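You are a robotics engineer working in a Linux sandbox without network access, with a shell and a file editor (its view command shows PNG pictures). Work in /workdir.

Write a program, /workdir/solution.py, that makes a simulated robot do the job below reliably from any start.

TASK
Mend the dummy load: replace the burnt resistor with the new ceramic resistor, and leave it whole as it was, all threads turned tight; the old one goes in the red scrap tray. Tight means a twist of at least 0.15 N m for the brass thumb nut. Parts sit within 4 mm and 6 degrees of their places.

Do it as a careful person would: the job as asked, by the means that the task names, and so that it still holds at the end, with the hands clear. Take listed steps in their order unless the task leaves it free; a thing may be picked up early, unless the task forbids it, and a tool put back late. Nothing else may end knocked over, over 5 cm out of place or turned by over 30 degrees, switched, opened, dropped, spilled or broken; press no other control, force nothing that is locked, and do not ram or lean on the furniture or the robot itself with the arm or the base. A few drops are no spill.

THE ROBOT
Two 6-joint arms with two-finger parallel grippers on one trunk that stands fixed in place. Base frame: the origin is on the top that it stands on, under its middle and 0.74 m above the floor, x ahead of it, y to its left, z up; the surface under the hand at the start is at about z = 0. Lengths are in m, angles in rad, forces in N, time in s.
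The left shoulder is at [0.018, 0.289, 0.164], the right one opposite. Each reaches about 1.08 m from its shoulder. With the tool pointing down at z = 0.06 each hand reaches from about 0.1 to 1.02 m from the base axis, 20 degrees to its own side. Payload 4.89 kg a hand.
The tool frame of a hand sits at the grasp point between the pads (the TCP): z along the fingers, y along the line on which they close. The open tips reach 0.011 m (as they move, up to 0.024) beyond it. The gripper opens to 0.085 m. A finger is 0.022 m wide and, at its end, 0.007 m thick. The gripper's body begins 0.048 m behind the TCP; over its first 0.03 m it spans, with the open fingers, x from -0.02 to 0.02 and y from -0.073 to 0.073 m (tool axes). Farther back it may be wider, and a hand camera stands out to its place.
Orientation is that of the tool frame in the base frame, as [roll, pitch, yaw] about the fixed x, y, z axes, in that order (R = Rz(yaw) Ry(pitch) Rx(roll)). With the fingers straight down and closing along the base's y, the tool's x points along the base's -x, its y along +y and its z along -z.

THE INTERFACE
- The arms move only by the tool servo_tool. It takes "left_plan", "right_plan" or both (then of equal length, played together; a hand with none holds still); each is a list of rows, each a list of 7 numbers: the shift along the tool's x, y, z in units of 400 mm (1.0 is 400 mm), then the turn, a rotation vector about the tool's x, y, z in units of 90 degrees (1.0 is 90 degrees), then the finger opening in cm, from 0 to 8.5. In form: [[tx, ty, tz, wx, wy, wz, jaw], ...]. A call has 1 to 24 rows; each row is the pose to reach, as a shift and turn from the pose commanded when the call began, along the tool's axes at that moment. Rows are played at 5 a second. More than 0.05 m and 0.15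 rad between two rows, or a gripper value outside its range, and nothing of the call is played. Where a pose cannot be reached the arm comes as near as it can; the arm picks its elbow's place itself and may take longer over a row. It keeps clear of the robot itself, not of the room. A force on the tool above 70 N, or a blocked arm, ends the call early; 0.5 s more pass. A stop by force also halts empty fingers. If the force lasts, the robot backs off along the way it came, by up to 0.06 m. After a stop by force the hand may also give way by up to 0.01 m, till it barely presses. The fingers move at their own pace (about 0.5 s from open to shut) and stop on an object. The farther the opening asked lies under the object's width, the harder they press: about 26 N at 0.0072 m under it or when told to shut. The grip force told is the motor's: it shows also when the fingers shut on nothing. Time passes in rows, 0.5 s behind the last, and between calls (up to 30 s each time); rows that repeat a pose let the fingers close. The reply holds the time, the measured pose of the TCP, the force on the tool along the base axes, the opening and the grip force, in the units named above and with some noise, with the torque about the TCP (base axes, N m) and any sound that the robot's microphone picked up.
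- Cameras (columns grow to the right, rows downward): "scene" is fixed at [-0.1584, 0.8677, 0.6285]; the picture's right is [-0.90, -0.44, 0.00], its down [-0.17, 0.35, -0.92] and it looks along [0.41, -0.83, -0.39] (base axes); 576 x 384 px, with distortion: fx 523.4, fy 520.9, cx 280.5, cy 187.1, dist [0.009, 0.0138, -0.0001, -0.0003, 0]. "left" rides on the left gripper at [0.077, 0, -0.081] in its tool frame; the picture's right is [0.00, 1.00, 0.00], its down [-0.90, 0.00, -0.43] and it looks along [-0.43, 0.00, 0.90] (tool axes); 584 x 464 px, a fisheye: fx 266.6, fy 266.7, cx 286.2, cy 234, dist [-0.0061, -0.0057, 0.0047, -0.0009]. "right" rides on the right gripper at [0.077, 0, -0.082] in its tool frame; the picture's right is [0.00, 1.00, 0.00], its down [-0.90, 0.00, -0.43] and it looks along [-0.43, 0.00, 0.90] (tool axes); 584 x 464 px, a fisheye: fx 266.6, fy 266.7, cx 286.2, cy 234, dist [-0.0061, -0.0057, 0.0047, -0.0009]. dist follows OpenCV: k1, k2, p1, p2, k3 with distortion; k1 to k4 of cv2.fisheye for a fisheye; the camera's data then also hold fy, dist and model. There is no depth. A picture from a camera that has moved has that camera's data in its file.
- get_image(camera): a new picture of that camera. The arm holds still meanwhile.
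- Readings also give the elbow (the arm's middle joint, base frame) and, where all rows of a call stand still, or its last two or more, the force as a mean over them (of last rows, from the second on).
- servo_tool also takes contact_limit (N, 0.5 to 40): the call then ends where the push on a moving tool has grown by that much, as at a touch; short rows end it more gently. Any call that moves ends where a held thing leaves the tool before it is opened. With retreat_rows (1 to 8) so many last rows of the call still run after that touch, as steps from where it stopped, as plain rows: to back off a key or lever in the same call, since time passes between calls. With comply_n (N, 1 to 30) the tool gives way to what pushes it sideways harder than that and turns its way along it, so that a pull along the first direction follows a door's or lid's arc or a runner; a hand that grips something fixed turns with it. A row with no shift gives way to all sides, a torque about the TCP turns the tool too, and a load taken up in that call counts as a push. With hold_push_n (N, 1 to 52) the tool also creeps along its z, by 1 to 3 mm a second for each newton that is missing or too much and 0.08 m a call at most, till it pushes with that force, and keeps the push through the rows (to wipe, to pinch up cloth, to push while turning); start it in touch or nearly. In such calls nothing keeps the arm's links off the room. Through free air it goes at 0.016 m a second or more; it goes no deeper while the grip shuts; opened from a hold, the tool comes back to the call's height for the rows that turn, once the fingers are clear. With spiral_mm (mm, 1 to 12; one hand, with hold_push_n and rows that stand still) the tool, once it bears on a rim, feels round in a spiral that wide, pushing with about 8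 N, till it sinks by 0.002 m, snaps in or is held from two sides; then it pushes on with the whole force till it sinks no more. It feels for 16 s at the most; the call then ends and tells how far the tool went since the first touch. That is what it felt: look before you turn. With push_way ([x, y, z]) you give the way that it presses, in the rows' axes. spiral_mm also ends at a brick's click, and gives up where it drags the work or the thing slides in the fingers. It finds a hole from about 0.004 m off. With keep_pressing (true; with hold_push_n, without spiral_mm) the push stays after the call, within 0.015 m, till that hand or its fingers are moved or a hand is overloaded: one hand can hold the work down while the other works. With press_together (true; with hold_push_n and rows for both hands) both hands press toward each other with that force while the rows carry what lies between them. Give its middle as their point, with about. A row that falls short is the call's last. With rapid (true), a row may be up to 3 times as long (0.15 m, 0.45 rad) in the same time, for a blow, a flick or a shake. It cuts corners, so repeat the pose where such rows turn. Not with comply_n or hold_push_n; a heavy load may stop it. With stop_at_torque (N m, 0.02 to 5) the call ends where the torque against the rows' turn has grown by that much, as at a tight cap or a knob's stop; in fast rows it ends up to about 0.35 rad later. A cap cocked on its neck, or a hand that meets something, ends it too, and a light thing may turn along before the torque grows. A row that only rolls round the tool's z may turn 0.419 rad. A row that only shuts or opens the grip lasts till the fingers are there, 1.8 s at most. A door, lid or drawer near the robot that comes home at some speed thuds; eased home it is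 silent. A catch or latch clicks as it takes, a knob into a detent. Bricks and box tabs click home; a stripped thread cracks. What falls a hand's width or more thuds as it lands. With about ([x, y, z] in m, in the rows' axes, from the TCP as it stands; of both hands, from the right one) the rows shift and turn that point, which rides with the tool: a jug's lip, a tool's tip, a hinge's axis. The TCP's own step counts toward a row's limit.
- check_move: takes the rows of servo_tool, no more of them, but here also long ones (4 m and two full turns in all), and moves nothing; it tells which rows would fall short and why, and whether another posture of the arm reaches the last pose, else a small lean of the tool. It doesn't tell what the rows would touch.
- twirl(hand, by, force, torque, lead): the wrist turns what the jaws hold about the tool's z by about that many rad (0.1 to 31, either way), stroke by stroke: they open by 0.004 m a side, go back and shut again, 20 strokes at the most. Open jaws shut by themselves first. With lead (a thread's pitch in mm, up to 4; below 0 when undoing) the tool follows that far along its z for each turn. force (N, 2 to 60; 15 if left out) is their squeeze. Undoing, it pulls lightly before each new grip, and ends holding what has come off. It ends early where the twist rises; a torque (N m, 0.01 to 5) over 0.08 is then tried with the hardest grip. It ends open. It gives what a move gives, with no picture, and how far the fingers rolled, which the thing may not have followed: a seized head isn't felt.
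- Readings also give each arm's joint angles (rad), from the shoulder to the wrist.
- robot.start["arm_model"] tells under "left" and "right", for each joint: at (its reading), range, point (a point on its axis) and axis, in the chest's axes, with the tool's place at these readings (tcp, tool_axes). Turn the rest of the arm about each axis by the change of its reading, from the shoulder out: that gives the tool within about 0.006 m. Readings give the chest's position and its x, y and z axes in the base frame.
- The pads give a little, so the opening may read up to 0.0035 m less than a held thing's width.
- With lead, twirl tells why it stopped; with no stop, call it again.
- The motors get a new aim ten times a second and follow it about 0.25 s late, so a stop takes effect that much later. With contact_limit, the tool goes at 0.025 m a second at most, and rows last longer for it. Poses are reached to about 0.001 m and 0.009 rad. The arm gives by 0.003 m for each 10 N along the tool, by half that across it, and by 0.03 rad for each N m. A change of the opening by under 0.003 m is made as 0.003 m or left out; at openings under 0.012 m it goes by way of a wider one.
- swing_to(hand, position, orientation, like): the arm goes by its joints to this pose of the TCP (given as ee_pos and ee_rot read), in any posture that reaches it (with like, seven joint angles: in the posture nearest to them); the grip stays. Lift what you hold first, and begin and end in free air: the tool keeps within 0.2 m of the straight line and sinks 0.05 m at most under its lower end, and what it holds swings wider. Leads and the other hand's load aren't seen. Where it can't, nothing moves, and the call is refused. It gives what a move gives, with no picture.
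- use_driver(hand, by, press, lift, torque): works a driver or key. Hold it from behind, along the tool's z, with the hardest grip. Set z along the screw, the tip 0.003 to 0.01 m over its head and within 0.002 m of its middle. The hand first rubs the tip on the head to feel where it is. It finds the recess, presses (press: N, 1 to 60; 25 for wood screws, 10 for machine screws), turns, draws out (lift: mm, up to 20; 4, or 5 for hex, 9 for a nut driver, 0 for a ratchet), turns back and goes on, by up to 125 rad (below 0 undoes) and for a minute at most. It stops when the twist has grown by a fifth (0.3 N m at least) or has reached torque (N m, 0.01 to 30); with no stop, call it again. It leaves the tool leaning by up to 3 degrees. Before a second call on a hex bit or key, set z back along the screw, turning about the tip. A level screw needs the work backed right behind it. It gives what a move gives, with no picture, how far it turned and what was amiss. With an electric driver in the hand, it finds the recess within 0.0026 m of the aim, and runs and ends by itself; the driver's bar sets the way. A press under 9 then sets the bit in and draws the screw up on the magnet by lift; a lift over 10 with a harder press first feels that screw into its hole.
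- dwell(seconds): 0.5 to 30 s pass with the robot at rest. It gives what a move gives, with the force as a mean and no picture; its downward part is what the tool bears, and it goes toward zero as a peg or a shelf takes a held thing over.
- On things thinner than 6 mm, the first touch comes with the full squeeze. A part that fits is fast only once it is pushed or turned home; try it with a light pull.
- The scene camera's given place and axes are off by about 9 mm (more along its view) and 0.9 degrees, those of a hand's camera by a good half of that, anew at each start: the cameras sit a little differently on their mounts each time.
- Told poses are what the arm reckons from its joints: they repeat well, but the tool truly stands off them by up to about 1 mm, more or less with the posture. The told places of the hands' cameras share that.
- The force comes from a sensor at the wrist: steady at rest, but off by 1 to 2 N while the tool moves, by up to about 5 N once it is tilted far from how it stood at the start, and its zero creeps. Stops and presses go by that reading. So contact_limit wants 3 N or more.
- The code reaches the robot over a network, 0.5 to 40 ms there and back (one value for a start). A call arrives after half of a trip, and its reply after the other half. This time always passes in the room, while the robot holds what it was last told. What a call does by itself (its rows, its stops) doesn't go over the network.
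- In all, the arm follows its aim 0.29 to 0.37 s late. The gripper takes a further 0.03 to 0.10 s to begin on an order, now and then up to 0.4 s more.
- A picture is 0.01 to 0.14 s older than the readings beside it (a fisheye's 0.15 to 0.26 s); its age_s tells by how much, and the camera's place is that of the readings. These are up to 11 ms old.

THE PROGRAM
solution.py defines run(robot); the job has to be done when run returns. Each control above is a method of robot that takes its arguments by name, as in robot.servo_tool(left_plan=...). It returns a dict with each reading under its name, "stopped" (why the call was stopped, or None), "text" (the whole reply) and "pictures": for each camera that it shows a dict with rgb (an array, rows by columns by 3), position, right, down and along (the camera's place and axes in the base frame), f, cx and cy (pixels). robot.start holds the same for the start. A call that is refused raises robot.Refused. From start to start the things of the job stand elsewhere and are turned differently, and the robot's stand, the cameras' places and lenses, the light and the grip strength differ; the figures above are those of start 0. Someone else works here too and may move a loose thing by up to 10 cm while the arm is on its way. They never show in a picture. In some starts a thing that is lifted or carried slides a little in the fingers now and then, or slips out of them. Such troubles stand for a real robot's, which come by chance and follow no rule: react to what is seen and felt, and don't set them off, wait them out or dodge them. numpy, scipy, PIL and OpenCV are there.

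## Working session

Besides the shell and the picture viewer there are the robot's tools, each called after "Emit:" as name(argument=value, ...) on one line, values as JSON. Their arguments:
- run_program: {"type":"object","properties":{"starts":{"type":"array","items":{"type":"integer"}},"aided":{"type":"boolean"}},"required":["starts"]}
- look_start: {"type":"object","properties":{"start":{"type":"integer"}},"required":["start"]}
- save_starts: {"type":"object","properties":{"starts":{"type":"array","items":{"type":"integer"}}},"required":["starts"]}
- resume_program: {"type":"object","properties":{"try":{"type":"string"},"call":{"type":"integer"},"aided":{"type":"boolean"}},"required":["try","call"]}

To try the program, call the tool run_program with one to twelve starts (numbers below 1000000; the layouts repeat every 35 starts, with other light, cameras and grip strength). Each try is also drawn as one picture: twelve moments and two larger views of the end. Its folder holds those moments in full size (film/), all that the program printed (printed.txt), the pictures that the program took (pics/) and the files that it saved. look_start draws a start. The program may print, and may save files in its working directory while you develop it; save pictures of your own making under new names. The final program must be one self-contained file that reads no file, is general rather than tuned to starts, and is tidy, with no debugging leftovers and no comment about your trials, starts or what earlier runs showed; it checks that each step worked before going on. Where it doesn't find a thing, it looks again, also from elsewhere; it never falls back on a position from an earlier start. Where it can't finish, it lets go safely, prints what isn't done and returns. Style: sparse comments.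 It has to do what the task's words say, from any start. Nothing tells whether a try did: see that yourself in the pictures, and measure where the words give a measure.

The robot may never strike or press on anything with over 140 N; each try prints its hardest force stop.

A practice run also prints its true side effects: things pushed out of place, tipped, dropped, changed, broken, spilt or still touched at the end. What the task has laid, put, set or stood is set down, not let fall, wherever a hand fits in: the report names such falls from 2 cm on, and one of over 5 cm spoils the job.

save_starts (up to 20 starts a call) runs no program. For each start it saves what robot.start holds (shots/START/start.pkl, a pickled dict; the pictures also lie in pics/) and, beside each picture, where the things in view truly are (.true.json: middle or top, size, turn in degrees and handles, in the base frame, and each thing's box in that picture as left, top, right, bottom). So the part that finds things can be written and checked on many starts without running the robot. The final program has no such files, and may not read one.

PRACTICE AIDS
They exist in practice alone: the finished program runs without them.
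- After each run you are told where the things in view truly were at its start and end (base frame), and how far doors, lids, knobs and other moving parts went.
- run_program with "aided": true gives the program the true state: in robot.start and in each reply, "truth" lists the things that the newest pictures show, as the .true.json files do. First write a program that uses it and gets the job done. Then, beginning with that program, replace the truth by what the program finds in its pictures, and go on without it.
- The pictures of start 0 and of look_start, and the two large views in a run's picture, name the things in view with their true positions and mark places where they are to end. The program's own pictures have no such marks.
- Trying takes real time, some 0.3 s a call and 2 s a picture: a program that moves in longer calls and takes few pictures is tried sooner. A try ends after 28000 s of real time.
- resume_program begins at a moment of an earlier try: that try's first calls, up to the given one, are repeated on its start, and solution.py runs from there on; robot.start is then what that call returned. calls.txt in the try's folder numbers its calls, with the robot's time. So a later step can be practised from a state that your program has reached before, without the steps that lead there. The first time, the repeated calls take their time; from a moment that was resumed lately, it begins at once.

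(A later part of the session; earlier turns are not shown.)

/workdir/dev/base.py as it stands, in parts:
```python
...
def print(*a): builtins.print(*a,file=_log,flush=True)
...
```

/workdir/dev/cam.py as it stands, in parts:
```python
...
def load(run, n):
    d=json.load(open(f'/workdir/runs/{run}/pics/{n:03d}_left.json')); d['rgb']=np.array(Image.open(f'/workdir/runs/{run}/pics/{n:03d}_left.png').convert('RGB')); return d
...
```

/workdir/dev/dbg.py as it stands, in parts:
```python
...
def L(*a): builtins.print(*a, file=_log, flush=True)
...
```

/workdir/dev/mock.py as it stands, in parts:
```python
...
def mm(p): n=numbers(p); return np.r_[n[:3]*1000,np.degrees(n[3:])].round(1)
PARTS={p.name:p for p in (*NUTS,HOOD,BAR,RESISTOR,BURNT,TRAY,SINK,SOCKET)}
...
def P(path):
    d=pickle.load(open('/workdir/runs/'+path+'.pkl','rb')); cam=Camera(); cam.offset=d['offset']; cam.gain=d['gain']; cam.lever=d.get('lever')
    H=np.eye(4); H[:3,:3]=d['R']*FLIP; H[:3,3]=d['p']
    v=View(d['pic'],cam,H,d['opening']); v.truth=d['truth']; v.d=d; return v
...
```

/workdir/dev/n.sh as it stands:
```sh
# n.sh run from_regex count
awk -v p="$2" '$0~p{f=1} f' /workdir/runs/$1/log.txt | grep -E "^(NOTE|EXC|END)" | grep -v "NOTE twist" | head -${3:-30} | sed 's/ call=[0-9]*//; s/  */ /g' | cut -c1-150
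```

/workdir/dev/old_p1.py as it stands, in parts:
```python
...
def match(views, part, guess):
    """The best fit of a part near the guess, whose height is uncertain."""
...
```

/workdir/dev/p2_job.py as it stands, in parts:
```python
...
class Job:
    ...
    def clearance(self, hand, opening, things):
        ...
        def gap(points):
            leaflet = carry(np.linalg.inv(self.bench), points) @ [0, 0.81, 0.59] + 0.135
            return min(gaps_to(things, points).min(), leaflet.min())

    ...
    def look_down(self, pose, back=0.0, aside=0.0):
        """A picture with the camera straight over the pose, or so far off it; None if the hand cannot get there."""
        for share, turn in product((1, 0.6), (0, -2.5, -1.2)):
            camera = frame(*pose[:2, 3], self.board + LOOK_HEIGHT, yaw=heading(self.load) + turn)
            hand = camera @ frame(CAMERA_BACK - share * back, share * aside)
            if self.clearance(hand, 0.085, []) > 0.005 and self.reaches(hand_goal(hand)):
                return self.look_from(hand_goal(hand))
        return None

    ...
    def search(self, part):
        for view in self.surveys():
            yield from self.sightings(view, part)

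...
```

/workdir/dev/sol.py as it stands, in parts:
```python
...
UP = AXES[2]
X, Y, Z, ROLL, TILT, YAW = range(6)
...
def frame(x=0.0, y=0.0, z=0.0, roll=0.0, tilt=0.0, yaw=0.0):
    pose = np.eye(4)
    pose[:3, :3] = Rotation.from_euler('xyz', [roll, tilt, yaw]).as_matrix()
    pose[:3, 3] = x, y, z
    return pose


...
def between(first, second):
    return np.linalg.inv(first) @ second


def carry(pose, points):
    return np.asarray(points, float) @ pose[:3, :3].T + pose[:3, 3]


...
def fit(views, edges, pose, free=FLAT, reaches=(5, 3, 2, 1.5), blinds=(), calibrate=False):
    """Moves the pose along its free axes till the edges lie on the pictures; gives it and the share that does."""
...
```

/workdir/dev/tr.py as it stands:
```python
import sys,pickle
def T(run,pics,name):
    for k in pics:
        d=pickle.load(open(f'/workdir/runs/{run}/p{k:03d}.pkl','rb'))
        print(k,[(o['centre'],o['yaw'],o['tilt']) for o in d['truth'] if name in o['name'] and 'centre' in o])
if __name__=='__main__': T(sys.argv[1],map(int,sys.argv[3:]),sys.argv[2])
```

Emit:
run_program(starts=[3,9,21,25,33,10], aided=true)

```text
start 3: the program ran to its end; ended at 1347 s after 1209 calls; force stops 0; side effects: none; picture: runs/028_start3/film.png
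truly, at the start (base frame, m): ceramic resistor middle [0.367, 0.007, 0.019], turned 66.0 degrees; grey vented hood middle [0.28, 0.08, 0.057], turned -90.0 degrees; brass thumb nut middle [0.28, 0.144, 0.079], turned -90.0 degrees; brass thumb nut middle [0.28, 0.016, 0.079], turned -90.0 degrees; red scrap tray top [0.205, -0.135, 0.014], turned -90.0 degrees; dummy load leaflet middle [0.529, 0.11, 0.133], turned -90.0 degrees; duster middle [0.252, 0.551, 0.018], its own corners [[0.182, 0.526, 0.001], [0.13, 0.578, 0.007], [0.4, 0.556, 0.001], [0.278, 0.436, 0.001]], 28% lying open; finned heat sink middle [0.28, 0.071, 0.049], turned -90.0 degrees; red scrap tray middle [0.205, -0.135, 0.022], turned -90.0 degrees; green job board middle [0.27, 0.08, 0.012], turned -90.0 degrees
truly, at the end (base frame, m): ceramic resistor middle [0.279, 0.041, 0.051], turned -91.0 degrees; grey vented hood middle [0.28, 0.079, 0.057], turned -91.0 degrees; brass thumb nut middle [0.281, 0.143, 0.079], turned -121.0 degrees; brass thumb nut middle [0.279, 0.015, 0.079], turned -87.0 degrees; burnt resistor middle [0.205, -0.135, 0.022], turned -14.0 degrees; red scrap tray top [0.206, -0.135, 0.014], turned -90.0 degrees; finned heat sink middle [0.279, 0.07, 0.049], turned -91.0 degrees; green job board middle [0.27, 0.08, 0.012], turned -90.0 degrees; dummy load leaflet middle [0.543, 0.118, 0.133], turned -89.0 degrees; red scrap tray middle [0.206, -0.135, 0.022], turned -90.0 degrees
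Setback: dropped on purpose.
Setback: dropped on purpose.
Setback: dropped on purpose.
Setback: stopped in row 4 (right hand): the held thing left the tool; the commanded pose is now the measured one.
The dummy load is mended.

start 9: the program ran to its end; ended at 1163 s after 1019 calls; force stops 0; side effects: none; picture: runs/028_start9/film.png
truly, at the start (base frame, m): ceramic resistor middle [0.372, -0.035, 0.019], turned 97.0 degrees; grey vented hood middle [0.33, 0.18, 0.057], turned -90.0 degrees; brass thumb nut middle [0.33, 0.244, 0.079], turned -90.0 degrees; brass thumb nut middle [0.33, 0.116, 0.079], turned -90.0 degrees; red scrap tray top [0.255, -0.035, 0.014], turned -90.0 degrees; dummy load leaflet middle [0.596, 0.147, 0.133], turned -90.0 degrees; finned heat sink middle [0.33, 0.171, 0.049], turned -90.0 degrees; green job board middle [0.32, 0.18, 0.012], turned -90.0 degrees; red scrap tray middle [0.255, -0.035, 0.022], turned -90.0 degrees
truly, at the end (base frame, m): ceramic resistor middle [0.329, 0.142, 0.051], turned -90.0 degrees; grey vented hood middle [0.33, 0.181, 0.057], turned -90.0 degrees; brass thumb nut middle [0.33, 0.244, 0.079], turned -111.0 degrees; brass thumb nut middle [0.33, 0.116, 0.079], turned -108.0 degrees; burnt resistor middle [0.256, -0.034, 0.023], turned -180.0 degrees; red scrap tray top [0.255, -0.035, 0.014], turned -90.0 degrees; finned heat sink middle [0.329, 0.171, 0.049], turned -90.0 degrees; green job board middle [0.32, 0.18, 0.012], turned -90.0 degrees; dummy load leaflet middle [0.596, 0.147, 0.133], turned -90.0 degrees; red scrap tray middle [0.255, -0.035, 0.022], turned -90.0 degrees
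Setback: dropped on purpose.
Setback: dropped on purpose.
Setback: out of reach.
Setback: out of reach.
Setback: out of reach.
The dummy load is mended.

start 21: the program ran to its end; ended at 1099 s after 878 calls; force stops 0; side effects: none; picture: runs/028_start21/film.png
truly, at the start (base frame, m): ceramic resistor middle [0.409, -0.02, 0.019], turned -161.0 degrees; grey vented hood middle [0.33, -0.02, 0.057], turned -90.0 degrees; brass thumb nut middle [0.33, 0.044, 0.079], turned -90.0 degrees; brass thumb nut middle [0.33, -0.084, 0.079], turned -90.0 degrees; red scrap tray top [0.255, -0.235, 0.014], turned -90.0 degrees; dummy load leaflet middle [0.593, -0.021, 0.133], turned -89.0 degrees; finned heat sink middle [0.33, -0.029, 0.049], turned -90.0 degrees; green job board middle [0.32, -0.02, 0.012], turned -90.0 degrees; red scrap tray middle [0.255, -0.235, 0.022], turned -90.0 degrees
truly, at the end (base frame, m): ceramic resistor middle [0.326, -0.059, 0.051], turned -91.0 degrees; grey vented hood middle [0.326, -0.021, 0.057], turned -91.0 degrees; brass thumb nut middle [0.328, 0.043, 0.079], turned -96.0 degrees; brass thumb nut middle [0.325, -0.085, 0.079], turned -80.0 degrees; burnt resistor middle [0.255, -0.234, 0.023], turned 180.0 degrees; red scrap tray top [0.255, -0.235, 0.014], turned -90.0 degrees; finned heat sink middle [0.326, -0.03, 0.049], turned -91.0 degrees; green job board middle [0.32, -0.02, 0.012], turned -90.0 degrees; dummy load leaflet middle [0.593, -0.021, 0.133], turned -89.0 degrees; red scrap tray middle [0.255, -0.235, 0.022], turned -90.0 degrees
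Setback: dropped on purpose.
Setback: dropped on purpose.
Setback: dropped on purpose.
Setback: the right thumb nut does not go into its place.
The dummy load is mended.

start 25: the program ran to its end; ended at 1803 s after 1478 calls; force stops 0; side effects: none; picture: runs/028_start25/film.png
truly, at the start (base frame, m): ceramic resistor middle [0.396, -0.075, 0.019], turned 24.0 degrees; grey vented hood middle [0.28, 0.08, 0.057], turned -90.0 degrees; brass thumb nut middle [0.28, 0.144, 0.079], turned -90.0 degrees; brass thumb nut middle [0.28, 0.016, 0.079], turned -90.0 degrees; red scrap tray top [0.205, -0.135, 0.014], turned -90.0 degrees; dummy load leaflet middle [0.54, 0.214, 0.133], turned -92.0 degrees; finned heat sink middle [0.28, 0.071, 0.049], turned -90.0 degrees; green job board middle [0.27, 0.08, 0.012], turned -90.0 degrees; red scrap tray middle [0.205, -0.135, 0.022], turned -90.0 degrees
truly, at the end (base frame, m): ceramic resistor middle [0.279, 0.042, 0.051], turned -91.0 degrees; grey vented hood middle [0.279, 0.079, 0.057], turned -91.0 degrees; brass thumb nut middle [0.28, 0.143, 0.079], turned -118.0 degrees; brass thumb nut middle [0.279, 0.015, 0.079], turned -100.0 degrees; burnt resistor middle [0.206, -0.135, 0.022], turned -10.0 degrees; red scrap tray top [0.205, -0.135, 0.014], turned -90.0 degrees; finned heat sink middle [0.279, 0.07, 0.049], turned -90.0 degrees; green job board middle [0.27, 0.08, 0.012], turned -90.0 degrees; dummy load leaflet middle [0.549, 0.218, 0.133], turned -90.0 degrees; red scrap tray middle [0.205, -0.135, 0.022], turned -90.0 degrees
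Setback: dropped on purpose.
Setback: dropped on purpose.
Setback: the clamp bar found nothing to rest on.
Setback: dropped on purpose.
Setback: the clamp bar found nothing to rest on.
Setback: the right thumb nut does not go into its place.
Setback: the right thumb nut does not go into its place.
Setback: the right thumb nut does not go into its place.
Setback: the right thumb nut does not go into its place.
Setback: the right thumb nut does not go into its place.
The dummy load is mended.

start 33: the program ran to its end; ended at 1345 s after 1150 calls; force stops 0; side effects: none; picture: runs/028_start33/film.png
truly, at the start (base frame, m): ceramic resistor middle [0.365, 0.152, 0.019], turned 41.0 degrees; grey vented hood middle [0.28, 0.08, 0.057], turned -90.0 degrees; brass thumb nut middle [0.28, 0.144, 0.079], turned -90.0 degrees; brass thumb nut middle [0.28, 0.016, 0.079], turned -90.0 degrees; red scrap tray top [0.205, -0.135, 0.014], turned -90.0 degrees; dummy load leaflet middle [0.541, 0.036, 0.133], turned -88.0 degrees; duster middle [0.252, 0.551, 0.018], its own corners [[0.182, 0.526, 0.001], [0.13, 0.578, 0.007], [0.4, 0.556, 0.001], [0.278, 0.436, 0.001]], 28% lying open
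truly, at the end (base frame, m): ceramic resistor middle [0.279, 0.041, 0.051], turned -90.0 degrees; grey vented hood middle [0.279, 0.079, 0.057], turned -90.0 degrees; brass thumb nut middle [0.279, 0.143, 0.079], turned 174.0 degrees; brass thumb nut middle [0.278, 0.015, 0.079], turned 69.0 degrees; burnt resistor middle [0.206, -0.135, 0.023], turned -180.0 degrees; red scrap tray top [0.205, -0.135, 0.014], turned -90.0 degrees; finned heat sink middle [0.278, 0.07, 0.049], turned -90.0 degrees; green job board middle [0.27, 0.08, 0.012], turned -90.0 degrees; dummy load leaflet middle [0.547, 0.039, 0.133], turned -90.0 degrees; red scrap tray middle [0.205, -0.135, 0.022], turned -90.0 degrees
Setback: dropped on purpose.
Setback: the right thumb nut does not come off.
Setback: stopped in row 6 (right hand): the held thing left the tool; the commanded pose is now the measured one.
Setback: the right thumb nut does not come off.
Setback: dropped on purpose.
Setback: dropped on purpose.
Setback: stopped in row 4 (right hand): the held thing left the tool; the commanded pose is now the measured one.
The dummy load is mended.

start 10: the program ran to its end; ended at 927 s after 705 calls; force stops 0; side effects: none; picture: runs/028_start10/film.png
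truly, at the start (base frame, m): ceramic resistor middle [0.398, -0.048, 0.019], turned -43.0 degrees; grey vented hood middle [0.38, 0.13, 0.057], turned -90.0 degrees; brass thumb nut middle [0.38, 0.194, 0.079], turned -90.0 degrees; brass thumb nut middle [0.38, 0.066, 0.079], turned -90.0 degrees; red scrap tray top [0.305, -0.085, 0.014], turned -90.0 degrees; dummy load leaflet middle [0.634, 0.209, 0.133], turned -88.0 degrees; duster middle [0.352, 0.601, 0.018], its own corners [[0.282, 0.576, 0.001], [0.23, 0.628, 0.007], [0.5, 0.606, 0.001], [0.378, 0.486, 0.001]], 28% lying open; red scrap tray middle [0.305, -0.085, 0.022], turned -90.0 degrees; finned heat sink middle [0.38, 0.121, 0.049], turned -90.0 degrees
truly, at the end (base frame, m): ceramic resistor middle [0.379, 0.091, 0.051], turned -90.0 degrees; grey vented hood middle [0.379, 0.13, 0.057], turned -90.0 degrees; brass thumb nut middle [0.379, 0.194, 0.079], turned -112.0 degrees; brass thumb nut middle [0.379, 0.066, 0.079], turned -79.0 degrees; burnt resistor middle [0.305, -0.086, 0.023], turned -180.0 degrees; red scrap tray top [0.305, -0.085, 0.014], turned -90.0 degrees; finned heat sink middle [0.379, 0.121, 0.049], turned -90.0 degrees; green job board middle [0.37, 0.13, 0.012], turned -90.0 degrees; dummy load leaflet middle [0.634, 0.209, 0.133], turned -88.0 degrees; red scrap tray middle [0.305, -0.085, 0.022], turned -90.0 degrees
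Setback: dropped on purpose.
Setback: dropped on purpose.
The dummy load is mended.
```

```bash
cd /workdir; cat > dev/mv.py <<'E'
import sys,pickle,glob,numpy as np
run,name=sys.argv[1:3]; last=None
for f in sorted(glob.glob(f'/workdir/runs/{run}/p*.pkl')):
    d=pickle.load(open(f,'rb')); o=[o for o in d['truth'] or [] if name in o['name'] and 'centre' in o]
    if o:
        c=np.array(o[0]['centre'])
        if last is None or np.abs(c-last).max()>0.0015: print(run,f[-7:-4],c,o[0]['yaw'],'hand',d['p'].round(3), 'yaw',np.degrees(np.arctan2(-d['R'][1,0],-d['R'][0,0])).round()); last=c
E
for s in 3 25 33; do python dev/mv.py 028_start$s leaflet; done; sh dev/n.sh 028_start33 "STEP take_nut_off right" 14;  grep -E "NOTE (twist|down|STEP (start|tight))" runs/028_start33/log.txt | cut -c1-60 | tail -24
```

```text
028_start3 001 [0.529 0.11  0.133] -90.0 hand [0.369 0.08  0.3  ] yaw -0.0
028_start3 111 [0.543 0.118 0.133] -89.0 hand [0.466 0.064 0.136] yaw 90.0
028_start25 001 [0.54  0.214 0.133] -92.0 hand [0.37  0.08  0.299] yaw 0.0
028_start25 074 [0.549 0.218 0.133] -90.0 hand [0.471 0.019 0.135] yaw 90.0
028_start33 001 [0.541 0.036 0.133] -88.0 hand [0.37  0.08  0.299] yaw -0.0
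028_start33 105 [0.547 0.039 0.133] -90.0 hand [0.466 0.208 0.135] yaw 90.0
NOTE STEP take_nut_off right thumb nut t=49 pic=10 
NOTE DROP right thumb nut -0.13 False [0.28 0.02 0.12]
EXC Setback dropped on purpose
NOTE located right thumb nut 0.71 t=166 pic=17 [279.7 15.1 82.6 180. 0. -87.2]
NOTE posture t=166 pic=17 [279.6 15. 92.6 0. 0. -87.2]
EXC Setback the right thumb nut does not come off
NOTE located right thumb nut 0.71 t=212 pic=24 [ 279.7 14.8 92.6 0. 0. -131.6]
NOTE posture t=212 pic=24 [ 279.6 14.8 92.6 0. 0. -131.6]
EXC Setback stopped in row 6 (right hand): the held thing left the tool; the commanded pose is now the measured one
NOTE located right thumb nut 0.72 t=259 pic=31 [279.5 14.9 92.5 0. 0. -1.1]
NOTE posture t=259 pic=31 [279.7 14.8 92.5 0. 0. 178.9]
EXC Setback the right thumb nut does not come off
NOTE located right thumb nut 0.70 t=305 pic=38 [279.4 14.8 82.6 180. 0. 13.8]
NOTE posture t=305 pic=38 [ 279.5 14.6 92.6 0. -0. -166.2]
NOTE down (0, 0) 0.1 F [0.5 0.2 0.7] t=895 call=784 pic=122 
NOTE down (0, 0) -0.8 F [ 0.2 -0.7  0.3] t=946 call=828 pic=
NOTE down (0, 0) 0.4 F [ 0.  -0.3  1.5] t=1025 call=905 pic=
NOTE STEP start_nut right thumb nut t=1029 call=911 pic=145 
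NOTE down (0, 0) -0.5 F [0.7 0.  0.5] t=1066 call=949 pic=15
NOTE STEP start_nut left thumb nut t=1070 call=955 pic=153 
NOTE down (0, 0) 0.6 F [ 0.4 -0.9  0.2] t=1106 call=992 pic=
NOTE STEP tighten right thumb nut t=1110 call=998 pic=161 
NOTE twist -0.05 0.087 0.003 t=1206 call=1049 pic=162 
NOTE twist -0.07 0.127 0.003 t=1207 call=1050 pic=162 
NOTE twist -0.08 0.227 0.003 t=1208 call=1051 pic=162 
NOTE twist -0.09 0.257 0.003 t=1209 call=1052 pic=162 
NOTE STEP tighten left thumb nut t=1211 call=1053 pic=162 
NOTE twist -0.07 0.093 0.007 t=1309 call=1104 pic=163 
NOTE twist -0.09 0.143 0.007 t=1310 call=1105 pic=163 
NOTE twist -0.10 0.183 0.007 t=1311 call=1106 pic=163 
NOTE twist -0.11 0.243 0.007 t=1312 call=1107 pic=163 
NOTE twist -0.13 0.273 0.007 t=1313 call=1108 pic=163 
```

```bash
cd /workdir; sed -i 's/@ \[0, 0.81, 0.59\] + 0.135/@ [0, 0.89, 0.45] + 0.145/; s/self.clearance(hand, 0.085, \[\]) > 0.005/self.clearance(hand, 0.085, []) > 0.018/' dev/p2_job.py; sh -c 'grep -B9 -m1 "does not come off" runs/028_start33/log.txt; echo; grep -B8 -m1 "left the tool" runs/028_start33/log.txt' | grep -E "^  \. |^$" | sed -E 's/\[-?3\.1[0-9]*, [-0-9.]+, //' | cut -c1-175
```

```text
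  . 130 t=180 servo_tool 13  [279.5  51.3 134.9] 2.899] F [0.1, 0.0, -0.3] M [0.0, 0.03, 0.0] op 0.0368 0.0 j7 1.117 
  . 131 t=184 servo_tool 12  [280.   14.5 134.9] 1.22] F [0.2, -0.3, -0.5] M [0.07, 0.05, 0.0] op 0.0368 0.1 j7 2.742 
  . 132 t=184 servo_tool 1 {'contact_limit': 5} [280.   14.5 134.8] 1.223] F [0.1, -0.2, -0.6] M [0.05, 0.03, 0.0] op 0.0368 0.0 j7 2.74 
  . 133 t=186 servo_tool 7 {'contact_limit': 5} [279.6  14.2 104.1] 1.223] F [-0.1, -0.3, 0.1] M [0.05, -0.01, 0.0] op 0.0368 0.0 j7 2.74 
  . 134 t=188 servo_tool 2  [279.3  14.3 104.3] 1.223] F [-1.8, 0.3, 0.7] M [0.06, -0.04, -0.01] op 0.0244 34.6 j7 2.742 
  . 135 t=191 servo_tool 14  [279.3  14.8 104.9] 0.551] F [-0.9, 3.7, -0.5] M [0.09, 0.03, -0.34] op 0.024 34.8 j7 -2.868 
  . 136 t=192 dwell  {'seconds': 0.5} [279.3  14.8 104.9] 0.555] F [-1.2, 3.7, -0.3] M [0.09, -0.03, -0.33] op 0.024 34.6 j7 -2.871 
  . 137 t=193 servo_tool 5 {'contact_limit': 5} [279.3  14.8 104.9] 0.554] F [-0.1, -0.4, -0.5] M [0.06, -0.01, -0.04] op 0.024 34.9 j7 -2.869 stopped in row 3 (right hand): t
  . 138 t=194 servo_tool 6 {'contact_limit': 5} [279.3  14.8 104.9] 0.552] F [-0.1, -0.7, -0.3] M [0.06, 0.02, -0.08] op 0.024 35.0 j7 -2.868 stopped in row 3 (right hand): th

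  . 171 t=227 servo_tool 13  [280.   52.9 134.8] 2.892] F [0.0, -0.2, -0.5] M [0.04, 0.01, 0.0] op 0.036 0.1 j7 1.127 
  . 172 t=230 servo_tool 12  [279.3  15.8 134.9] 1.215] F [0.2, 0.3, -0.5] M [-0.03, 0.02, -0.01] op 0.036 0.0 j7 2.752 
  . 173 t=231 servo_tool 1 {'contact_limit': 5} [279.3  15.7 133.7] 1.218] F [-0.3, -0.1, -0.5] M [0.01, -0.05, -0.01] op 0.036 0.0 j7 2.751 
  . 174 t=233 servo_tool 7 {'contact_limit': 5} [280.   15.2 103.6] 1.218] F [-0.2, -0.2, -0.1] M [0.02, -0.01, 0.0] op 0.036 0.1 j7 2.749 
  . 175 t=234 servo_tool 2  [279.6  15.2 103.7] 1.217] F [0.3, -0.3, -0.3] M [0.1, 0.1, -0.07] op 0.024 34.6 j7 2.749 
  . 176 t=237 servo_tool 14  [279.6  15.1 104.7] 0.562] F [0.2, 0.0, -0.1] M [0.0, 0.01, -0.02] op 0.0248 35.0 j7 -2.876 
  . 177 t=238 dwell  {'seconds': 0.5} [279.6  15.1 104.6] 0.56] F [0.0, -0.2, 0.0] M [0.03, -0.01, -0.02] op 0.0248 35.0 j7 -2.873 
  . 178 t=240 servo_tool 5 {'contact_limit': 5} [279.4  15.1 106.3] 0.56] F [-0.2, 0.0, -0.9] M [0.01, -0.04, -0.01] op 0.0248 35.0 j7 -2.873 
  . 179 t=242 servo_tool 6 {'contact_limit': 5} [279.4  15.  119.6] 0.56] F [0.0, -0.1, -0.5] M [0.03, -0.01, -0.02] op 0.0 26.9 j7 -2.873 stopped in row 6 (right hand): the h
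```

```bash
cd /workdir; sh dev/n.sh 028_start25 "STEP put_on clamp" 70 | grep -v posture | cut -c1-110; sh dev/n.sh 028_start9 "DROP" 200 | grep -B4 "out of reach" | cut -c1-110
```

```text
NOTE STEP put_on clamp bar t=496 pic=49 
NOTE located clamp bar 0.67 t=518 pic=55 [376.4 79. 18.7 0. 0. -90.6]
NOTE DROP clamp bar -0.02 False [0.38 0.08 0.12]
EXC Setback dropped on purpose
NOTE located clamp bar 0.64 t=560 pic=61 [376.2 79.1 18.9 0. 0. 89.1]
NOTE held 0.84 t=574 pic=62 [ 1. -0.1 -23.6 0. 0. -0.1]
EXC Setback the clamp bar found nothing to rest on
NOTE set -5.9 t=606 pic=63 
NOTE located clamp bar 0.68 t=632 pic=69 [375.2 -42.2 18.5 0. 0. -90.7]
NOTE DROP clamp bar 0.05 False [ 0.37 -0.04 0.13]
EXC Setback dropped on purpose
NOTE located clamp bar 0.60 t=669 pic=75 [370.8 -36.4 9.4 180. 0. 88.3]
NOTE held 0.86 t=683 pic=76 [ 0.8 -0.1 -22. 0. 0. -0.2]
EXC Setback the clamp bar found nothing to rest on
NOTE set -5.1 t=718 pic=77 
NOTE located clamp bar 0.66 t=744 pic=83 [375.2 -42.4 19.1 0. 0. 89.3]
NOTE held 0.89 t=759 pic=84 [ 1.5 -0.1 -22. 0. 0. -0. ]
NOTE down (0, 0) 21.1 F [ 0.7 0.3 -0.4] t=768 pic=84 
NOTE held 0.95 t=769 pic=85 [ 1.5 -0.1 -21.6 0. 0. -0.1]
NOTE down (0, 0) 22.1 F [ 0.3 0.3 -0.8] t=775 pic=85 
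NOTE held 0.92 t=776 pic=86 [ 1.3 -0.1 -20.1 0. 0. -0.2]
NOTE down (1, 0) -3.2 F [-0.7 -0.5 1.3] t=789 pic=86 
NOTE seated 0.86 t=794 pic=87 [-0.6 -0.6 0. 0. 0. -0.1]
NOTE STEP put_on hood t=794 pic=87 
NOTE located hood 0.57 t=810 pic=93 [ 281.3 263.4 39.4 0. 0. -150.5]
NOTE held 0.79 t=826 pic=94 [ 0.5 -0. -0.1 0. 0. -0. ]
NOTE down (0, 0) -0.2 F [ 0.2 -1.5 2. ] t=835 pic=94 
NOTE seated 0.63 t=840 pic=95 [-0.1 0.8 0.1 -0.3 0.7 -0.1]
NOTE STEP start_nut right thumb nut t=840 pic=95 
NOTE located right thumb nut 0.63 t=854 pic=101 [176.2 15.6 14.3 180. 0. 107.4]
NOTE held 0.81 t=869 pic=102 [ 2. -0. -14.2 0. 0. -0. ]
NOTE down (0, 0) 7.8 F [ 0.2 -1. 1. ] t=874 pic=102 
NOTE held 0.86 t=876 pic=103 [ 2.2 -0.1 -14.4 0. 0. 0. ]
NOTE down (0, 0) 7.3 F [-0.1 -0.8 1.2] t=884 pic=103 
NOTE held 0.81 t=885 pic=104 [ 2.2 -0.1 -14.4 0. 0. -0. ]
NOTE down (1, 0) 6.9 F [-0.4 -1.1 0.2] t=890 pic=104 
NOTE held 0.84 t=891 pic=105 [ 2.8 -0.1 -15. -0. 0. -0. ]
NOTE down (-1, 0) 6.6 F [-0.2 -0.7 1.2] t=895 pic=105 
NOTE held 0.84 t=896 pic=106 [ 2.3 -0.1 -14.5 -0. 0. -0. ]
NOTE down (0, 1) 7.1 F [ 0.3 -0.9 0.9] t=904 pic=106 
NOTE held 0.86 t=905 pic=107 [ 1.8 -0.1 -14. -0. 0. -0. ]
NOTE down (0, -1) 8.0 F [-0.3 -0.5 0.9] t=910 pic=107 
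NOTE held 0.84 t=911 pic=108 [ 2.3 -0.1 -14.6 -0. 0. -0. ]
NOTE down (0, 0) 7.3 F [-0.2 -0.7 0.8] t=918 pic=108 
NOTE held 0.86 t=918 pic=109 [ 2. -0.1 -14.2 -0. 0. -0. ]
EXC Setback the right thumb nut does not go into its place
NOTE set -2.1 t=936 pic=110 
NOTE located right thumb nut 0.62 t=953 pic=116 [ 175.5 13.9 24.4 0. 0. -157.9]
NOTE held 0.86 t=968 pic=117 [ 2.5 -0.2 -14.3 -0. 0. -0. ]
NOTE down (0, 0) 7.9 F [-0.6 -0.7 1.1] t=973 pic=117 
NOTE held 0.83 t=974 pic=118 [ 2.2 -0.2 -13.9 -0. 0. -0. ]
NOTE down (0, 0) 6.9 F [0.1 0. 1.7] t=980 pic=118 
NOTE held 0.87 t=982 pic=119 [ 2.7 -0.2 -14.5 -0. 0. -0. ]
NOTE down (1, 0) 7.5 F [-0.3 -0.8 0.7] t=987 pic=119 
NOTE held 0.84 t=988 pic=120 [ 1.9 -0.2 -13.6 -0. 0. -0. ]
NOTE down (-1, 0) 8.4 F [-0.3 -0.8 0.6] t=992 pic=120 
NOTE held 0.86 t=993 pic=121 [ 2.6 -0.2 -14.4 -0. 0. -0. ]
NOTE down (0, 1) 6.5 F [0.3 0.1 0.5] t=999 pic=121 
NOTE held 0.84 t=1000 pic=122 [ 2.3 -0.2 -14. -0. 0. -0. ]
NOTE down (0, -1) 7.9 F [-0.6 -1.2 1. ] t=1007 pic=122 
NOTE held 0.87 t=1008 pic=123 [ 2. -0.2 -13.6 -0. 0. -0. ]
NOTE down (0, 0) 7.1 F [-0.1 0.6 1. ] t=1018 pic=123 
NOTE held 0.89 t=715 pic=92 [ 0.6 -0. -17.6 -0. 0. -0.1]
NOTE down (0, 0) -0.4 F [-0.3 0.1 2.1] t=728 pic=92 
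NOTE seated 0.90 t=734 pic=93 [ 0.4 -0.3 0. 0. 0. -0.1]
NOTE STEP put_on hood t=734 pic=93 
EXC Setback out of reach
EXC Setback out of reach
EXC Setback out of reach
```

```bash
cd /workdir/dev; cat > held.py <<'E'
from mock import *
import glob,re,sys
TN={'right thumb nut':'brass thumb nut','left thumb nut':'brass thumb nut','hood':'grey vented hood','clamp bar':'orange clamp bar'}
rows=[]
for f in sorted(glob.glob('/workdir/runs/02[678]_start*/log.txt')):
    run=f.split('/')[3]; L=[l for l in open(f) if l.startswith('NOTE')]
    for i,l in enumerate(L):
        m=re.match(r'NOTE held \S+ t=\d+ call=\d+ pic=(\d+)',l)
        if not m or L[i-1].startswith('NOTE down'): continue
        v=P(f'{run}/p{int(m[1]):03d}'); name,inside=v.d['held']; part=PARTS[name]
        if name not in TN: continue
        o=min((o for o in v.truth if o['name']==TN[name] and 'centre' in o),key=lambda o:np.linalg.norm(o['centre']-v.hand[:3,3]))
        true=carry(np.linalg.inv(v.hand),np.array(o['centre'])+UP*part.size[2]/2)*1000
        out=[]
        for free in ([a for a in part.free if a not in (ROLL,TILT)],[a for a in part.free if a not in (X,ROLL,TILT)]):
            p,s=max((fit([v],part.edges,v.hand@inside@frame(z=-z),free,(4,3,2,1.5)) for z in (0,.004,.008)),key=lambda t:t[1]); out.append(np.r_[mm(between(v.hand,p))[:3],s])
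        ok=re.search(r'down \(0, 0\) (\S+)',L[i+1])
        rows.append((name.split()[-1],run[:3]+run[9:],mm(inside)[[0,2]],true.round(1),out[0],out[1][1:],ok and ok[1]))
for r in sorted(rows,key=lambda r:r[0]):
    if re.search(sys.argv[1],r[0]): print(*r)
E
python held.py . | sed 's/  */ /g'
```

```text
bar 0262 [ 0.2 -16.6] [ 0.5 1. -17.9] [ 0.9 -0.4 -20.5 0.99] [ -0.4 -17. 0.81] -3.9
bar 0268 [ -0.4 -17.1] [ -0.4 0.9 -18.1] [ 0.1 0.1 -17.8 0.9] [ 0.1 -17.4 0.82] -0.8
bar 02714 [ -0.3 -17.2] [ -0.2 -0. -18.3] [ -0.1 -0.1 -17.8 0.94] [ -0.1 -17.7 0.96] -0.4
bar 02730 [ -0.1 -17.5] [ -0.5 -0.3 -17.3] [ 0.5 -0.1 -18.5 0.88] [ -0.2 -18. 0.77] -1.2
bar 02734 [ -0.1 -17.4] [ 0.4 0. -17.3] [ 0.2 0.3 -18. 0.86] [ 0.3 -17.5 0.84] -0.8
bar 02810 [ -0. -17.2] [ 0.3 0.2 -18.9] [ 0.4 0.2 -23. 0.98] [ 0.2 -21.1 0.94] -4.5
bar 02821 [ -0.2 -17.1] [ -0.2 -0.3 -16.9] [ 0.1 -0.5 -20.7 0.94] [ -0.5 -19.3 0.94] 23.5
bar 02825 [ -0.5 -17.5] [ -0.3 -0.7 -16.7] [ 1. -0.1 -23.6 0.84] [ -0.2 -18.3 0.77] None
bar 02825 [ -0.3 -17. ] [ 0.1 -0.3 -16.2] [ 0.8 -0.1 -22. 0.86] [ -0.2 -18.2 0.78] None
bar 02825 [ -0. -16.8] [ 1.1 -0.1 -16.4] [ 1.5 -0.1 -22. 0.89] [ -0.2 -16.3 0.74] 21.1
bar 0283 [ 0. -17.2] [ 0.4 -0.2 -16.6] [ 0.7 0.2 -21.5 0.86] [ 0.2 -18.3 0.82] -4.4
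bar 02833 [ -0.2 -17.2] [ 0.5 0.5 -17.3] [ 0.2 -0.3 -17.6 0.89] [ -0.3 -17.3 0.86] -0.8
bar 0289 [ 0. -17.1] [ 0.2 0.5 -16.6] [ 0.6 -0. -17.6 0.89] [ -0. -17.2 0.85] -0.4
hood 0262 [-0.1 -0.2] [ 0.5 0.3 -1.4] [ 0.1 -0.3 -0.6 0.86] [-0.4 -0.4 0.85] -0.3
hood 0268 [-0.3 -0.5] [ 0.6 0.2 -1.6] [ 0.9 0. -0.9 0.88] [0.1 0. 0.6] -0.5
hood 02714 [ 0.4 -0.5] [ 0.5 -0.3 -1.5] [ 0.4 -0.1 -0.4 0.91] [-0.1 -0.4 0.91] -0.1
hood 02730 [-0. -0.1] [ 0.4 -0.3 0.6] [ 0.3 -0.2 -0.4 0.83] [-0.2 -0.1 0.83] -0.2
hood 02734 [ 0.2 -0.8] [ 0.1 -0. -0.4] [-0.2 0.3 -0.5 0.84] [ 0.3 -0.9 0.8] 0.1
hood 02810 [-0.1 0.3] [0.4 0.6 0. ] [-0. 0. 0.6 0.79] [0. 0.7 0.78] 0.1
hood 02821 [ 0.2 -0.3] [-0. 0.1 -0.2] [ 0.1 -0.6 -0.4 0.86] [-0.6 -0.5 0.86] 0.3
hood 02825 [-0.1 0.5] [0.6 0.1 1.3] [ 0.5 -0. -0.1 0.79] [-0.1 0.5 0.71] -0.2
hood 0283 [ 0.2 -0.3] [-0.1 -0.4 -0.5] [-0. 0.2 -0.2 0.87] [ 0.2 -0.4 0.88] 0.0
hood 02833 [ 0.1 -0.1] [ 0.7 -0.2 -0.3] [-0.1 -0.3 0.1 0.84] [-0.4 -0. 0.88] 0.4
hood 0289 [-0.1 -0.2] [ 0.1 0.3 -0.5] [-0. -0. -0.1 0.82] [-0. -0. 0.82] -0.1
nut 0262 [ -0.2 -11.7] [ 0.7 0.2 -12. ] [ 0.6 -0.3 -12.7 0.84] [ -0.2 -11.7 0.85] -1.0
nut 0262 [ 0.1 -12.5] [ 0.3 0.9 -13. ] [ 0.2 -0.2 -12.6 0.78] [ -0.2 -12.3 0.79] -0.5
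nut 0268 [ -0.6 -12.4] [ -0.4 0.1 -16.4] [ 0.1 0. -16.2 0.89] [ -0. -15.5 0.89] -0.5
nut 0268 [ 0.1 -12.1] [ -0.4 -0. -12.7] [ 0.4 -0.1 -12. 0.85] [ -0.1 -11.7 0.85] 0.2
nut 02714 [ 0.3 -12.2] [ 0.1 0.3 -13. ] [ 0.8 -0.1 -12.2 0.93] [ -0.2 -11.6 0.93] -0.1
nut 02714 [ 0.1 -12. ] [ -0.2 -0.2 -12.9] [ 0.1 -0. -11.6 0.83] [ -0. -11.5 0.83] 0.3
nut 02730 [ -0.3 -11.9] [ -0.4 0.4 -11. ] [ 0.9 -0.3 -13.1 0.91] [ -0.3 -11.8 0.91] 6.2
nut 02730 [ -0.1 -12.2] [ 0.1 -0.1 -11.7] [ 2.1 -0.3 -14.3 0.77] [ -0.3 -11.9 0.83] 6.6
nut 02734 [ 0.6 -12.1] [ 0.9 -0.3 -11.7] [ 1.1 0.4 -12.3 0.91] [ 0.4 -11.8 0.93] 8.1
nut 02734 [ -0.5 -12.8] [ -0.7 0.6 -12.6] [ -0.6 0.4 -12.5 0.91] [ 0.4 -12.7 0.91] 0.3
nut 02810 [ 0.2 -12.4] [ 0.2 0.4 -12.4] [ 0.5 -0. -12.6 0.97] [ -0. -12.2 0.97] -0.2
nut 02810 [ -0.2 -12.3] [ 0.2 -0.4 -11.9] [ -0.8 0. -11.4 0.82] [ 0. -12.1 0.83] 9.1
nut 02821 [ -0.2 -11.9] [ 0.3 0.3 -11.5] [ 0.6 -0.7 -12.6 1. ] [ -0.7 -11.5 1. ] 7.7
nut 02821 [ -0.1 -11.8] [ -0.8 -0.2 -11.9] [ 0.5 -0.6 -12.2 0.98] [ -0.7 -11.5 0.98] 5.1
nut 02821 [ 0.1 -12.7] [ -0.2 -0.6 -13.5] [ -0.1 -0.4 -12.9 0.8] [ -0.4 -13.1 0.8] -0.0
nut 02825 [ -0.2 -12. ] [ 0.5 -0.8 -11.7] [ 2. -0. -14.2 0.81] [ -0.1 -11.8 0.74] 7.8
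nut 02825 [ 0.1 -12.2] [ 1. -0.8 -11.7] [ 2.5 -0.2 -14.3 0.86] [ -0.1 -11.6 0.73] 7.9
nut 02825 [ 0.5 -11.5] [ 1.1 0.1 -11. ] [ 3.2 -0. -13.9 0.86] [ -0.2 -10.8 0.78] 7.1
nut 02825 [ 0.1 -11.9] [ 0.7 -0.1 -11.2] [ 1.8 -0.2 -13.4 0.86] [ -0.2 -11.6 0.78] 6.8
nut 02825 [ 0.1 -12.3] [ 0.7 -0.6 -11.7] [ 2.7 -0. -14.9 0.85] [ -0.1 -11.9 0.75] 6.3
nut 02825 [ 0. -12.7] [ 0.6 -0.3 -12. ] [ 2.7 -0. -15.1 0.83] [ -0. -12. 0.74] 6.6
nut 02825 [ -0.5 -13. ] [ -0.5 -0.7 -12.1] [ 1.8 -0. -15. 0.76] [ -0.1 -12.4 0.72] 7.0
nut 0283 [ -0.5 -11.6] [ -0.5 -0. -11.2] [ 0.2 0.2 -12.3 0.93] [ 0.2 -11.5 0.93] 6.4
nut 0283 [ -0.5 -12.2] [ -0.2 0.2 -11.8] [ 0.3 0.2 -12.5 0.84] [ 0.3 -11.5 0.84] -0.9
nut 02833 [ 0. -11.8] [ 0.7 0.4 -12.1] [ 0.5 -0.2 -12.2 0.85] [ -0.2 -11.7 0.88] -0.5
nut 02833 [ 0.3 -12. ] [ 0.8 0. -12.7] [ -0.1 -0.5 -11.3 0.83] [ -0.5 -11.6 0.83] 0.6
nut 0289 [ 0.3 -12.1] [ 0.3 0.4 -11.9] [ 0.5 -0.2 -12.6 0.85] [ -0.2 -12.2 0.85] -0.4
nut 0289 [ -0.3 -12.5] [ -0.2 0.5 -12.4] [ -0.1 0. -12.8 0.76] [ 0. -12.5 0.77] -0.2
```

```bash
cd /workdir; grep -B6 "does not come off" runs/028_start33/log.txt | tail -7 | grep -E "^  \. |^$" | sed -E 's/\[-?3\.1[0-9]*, [-0-9.]+, //' | cut -c1-150; python dev/tr.py 028_start33 nut 10 13 17 18 24 31 38 | cut -c1-100; grep -B3 -m1 "EXC Setback out of reach" runs/028_start9/log.txt | cut -c1-420
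```

```text
  . 215 t=280 servo_tool 7 {'contact_limit': 5} [279.5  14.8 104.1] 1.227] F [-0.1, -0.3, 0.5] M [0.06, -0.02, 0.02] op 0.036 0.1 j7 2.738 
  . 216 t=281 servo_tool 2  [279.4  14.9 104.8] 1.218] F [-0.9, -0.7, 0.1] M [0.01, -0.01, 0.01] op 0.0236 35.0 j7 2.747 
  . 217 t=285 servo_tool 14  [279.8  15.1 105.3] 0.565] F [-0.7, -0.7, 0.2] M [0.08, -0.04, -0.03] op 0.024 34.7 j7 -2.883 
  . 218 t=286 dwell  {'seconds': 0.5} [279.8  15.  105.3] 0.565] F [-1.2, -1.0, 0.0] M [0.1, -0.08, 0.02] op 0.024 34.8 j7 -2.883 
  . 219 t=287 servo_tool 5 {'contact_limit': 5} [279.8  15.  105.3] 0.565] F [-0.5, -0.9, -0.1] M [0.09, -0.05, 0.0] op 0.024 34.9 j7 -2.883 stopped i
  . 220 t=288 servo_tool 6 {'contact_limit': 5} [279.7  15.  105.4] 0.563] F [0.1, -0.1, -0.5] M [0.02, 0.0, -0.01] op 0.024 34.5 j7 -2.882 stopped in
10 [([0.28, 0.144, 0.079], -90.0, 0), ([0.28, 0.016, 0.079], -90.0, 0)]
13 [([0.28, 0.143, 0.079], -90.0, 0), ([0.279, 0.015, 0.085], 28.0, 0)]
17 [([0.28, 0.143, 0.079], -90.0, 0), ([0.279, 0.015, 0.085], 28.0, 0)]
18 [([0.28, 0.143, 0.079], -90.0, 0), ([0.279, 0.015, 0.085], 28.0, 0)]
24 [([0.28, 0.143, 0.079], -90.0, 0), ([0.279, 0.015, 0.085], 30.0, 0)]
31 [([0.28, 0.143, 0.079], -90.0, 0), ([0.279, 0.015, 0.085], -109.0, 0)]
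38 [([0.28, 0.143, 0.079], -90.0, 0), ([0.279, 0.015, 0.085], -110.0, 0)]
  fit 192 [330.3 180.   10.1   0.    0.   90.1] -> [330.  180.1  10.1   0.    0.   90.1] 0.98 
  . 694 t=738 servo_tool 5  [327.9 439.7 134.3] [-3.14, 0.007, -1.569] F [0.7, 0.3, 0.5] M [-0.04, 0.08, 0.03] op 0.0853 0.1 j7 -0.454 
  . 695 t=738 servo_tool 1  [328.1 439.6 134.3] [-3.14, 0.009, -1.569] F [0.9, 0.2, 0.6] M [-0.04, 0.11, 0.02] op 0.0853 0.1 j7 -0.454 right hand out of reach, approached as far as the arm can: row 1 (row 1: joint 3 at its end (1 is at the shoulder); short by 0.004 m and 0.017 rad)
EXC Setback out of reach
```

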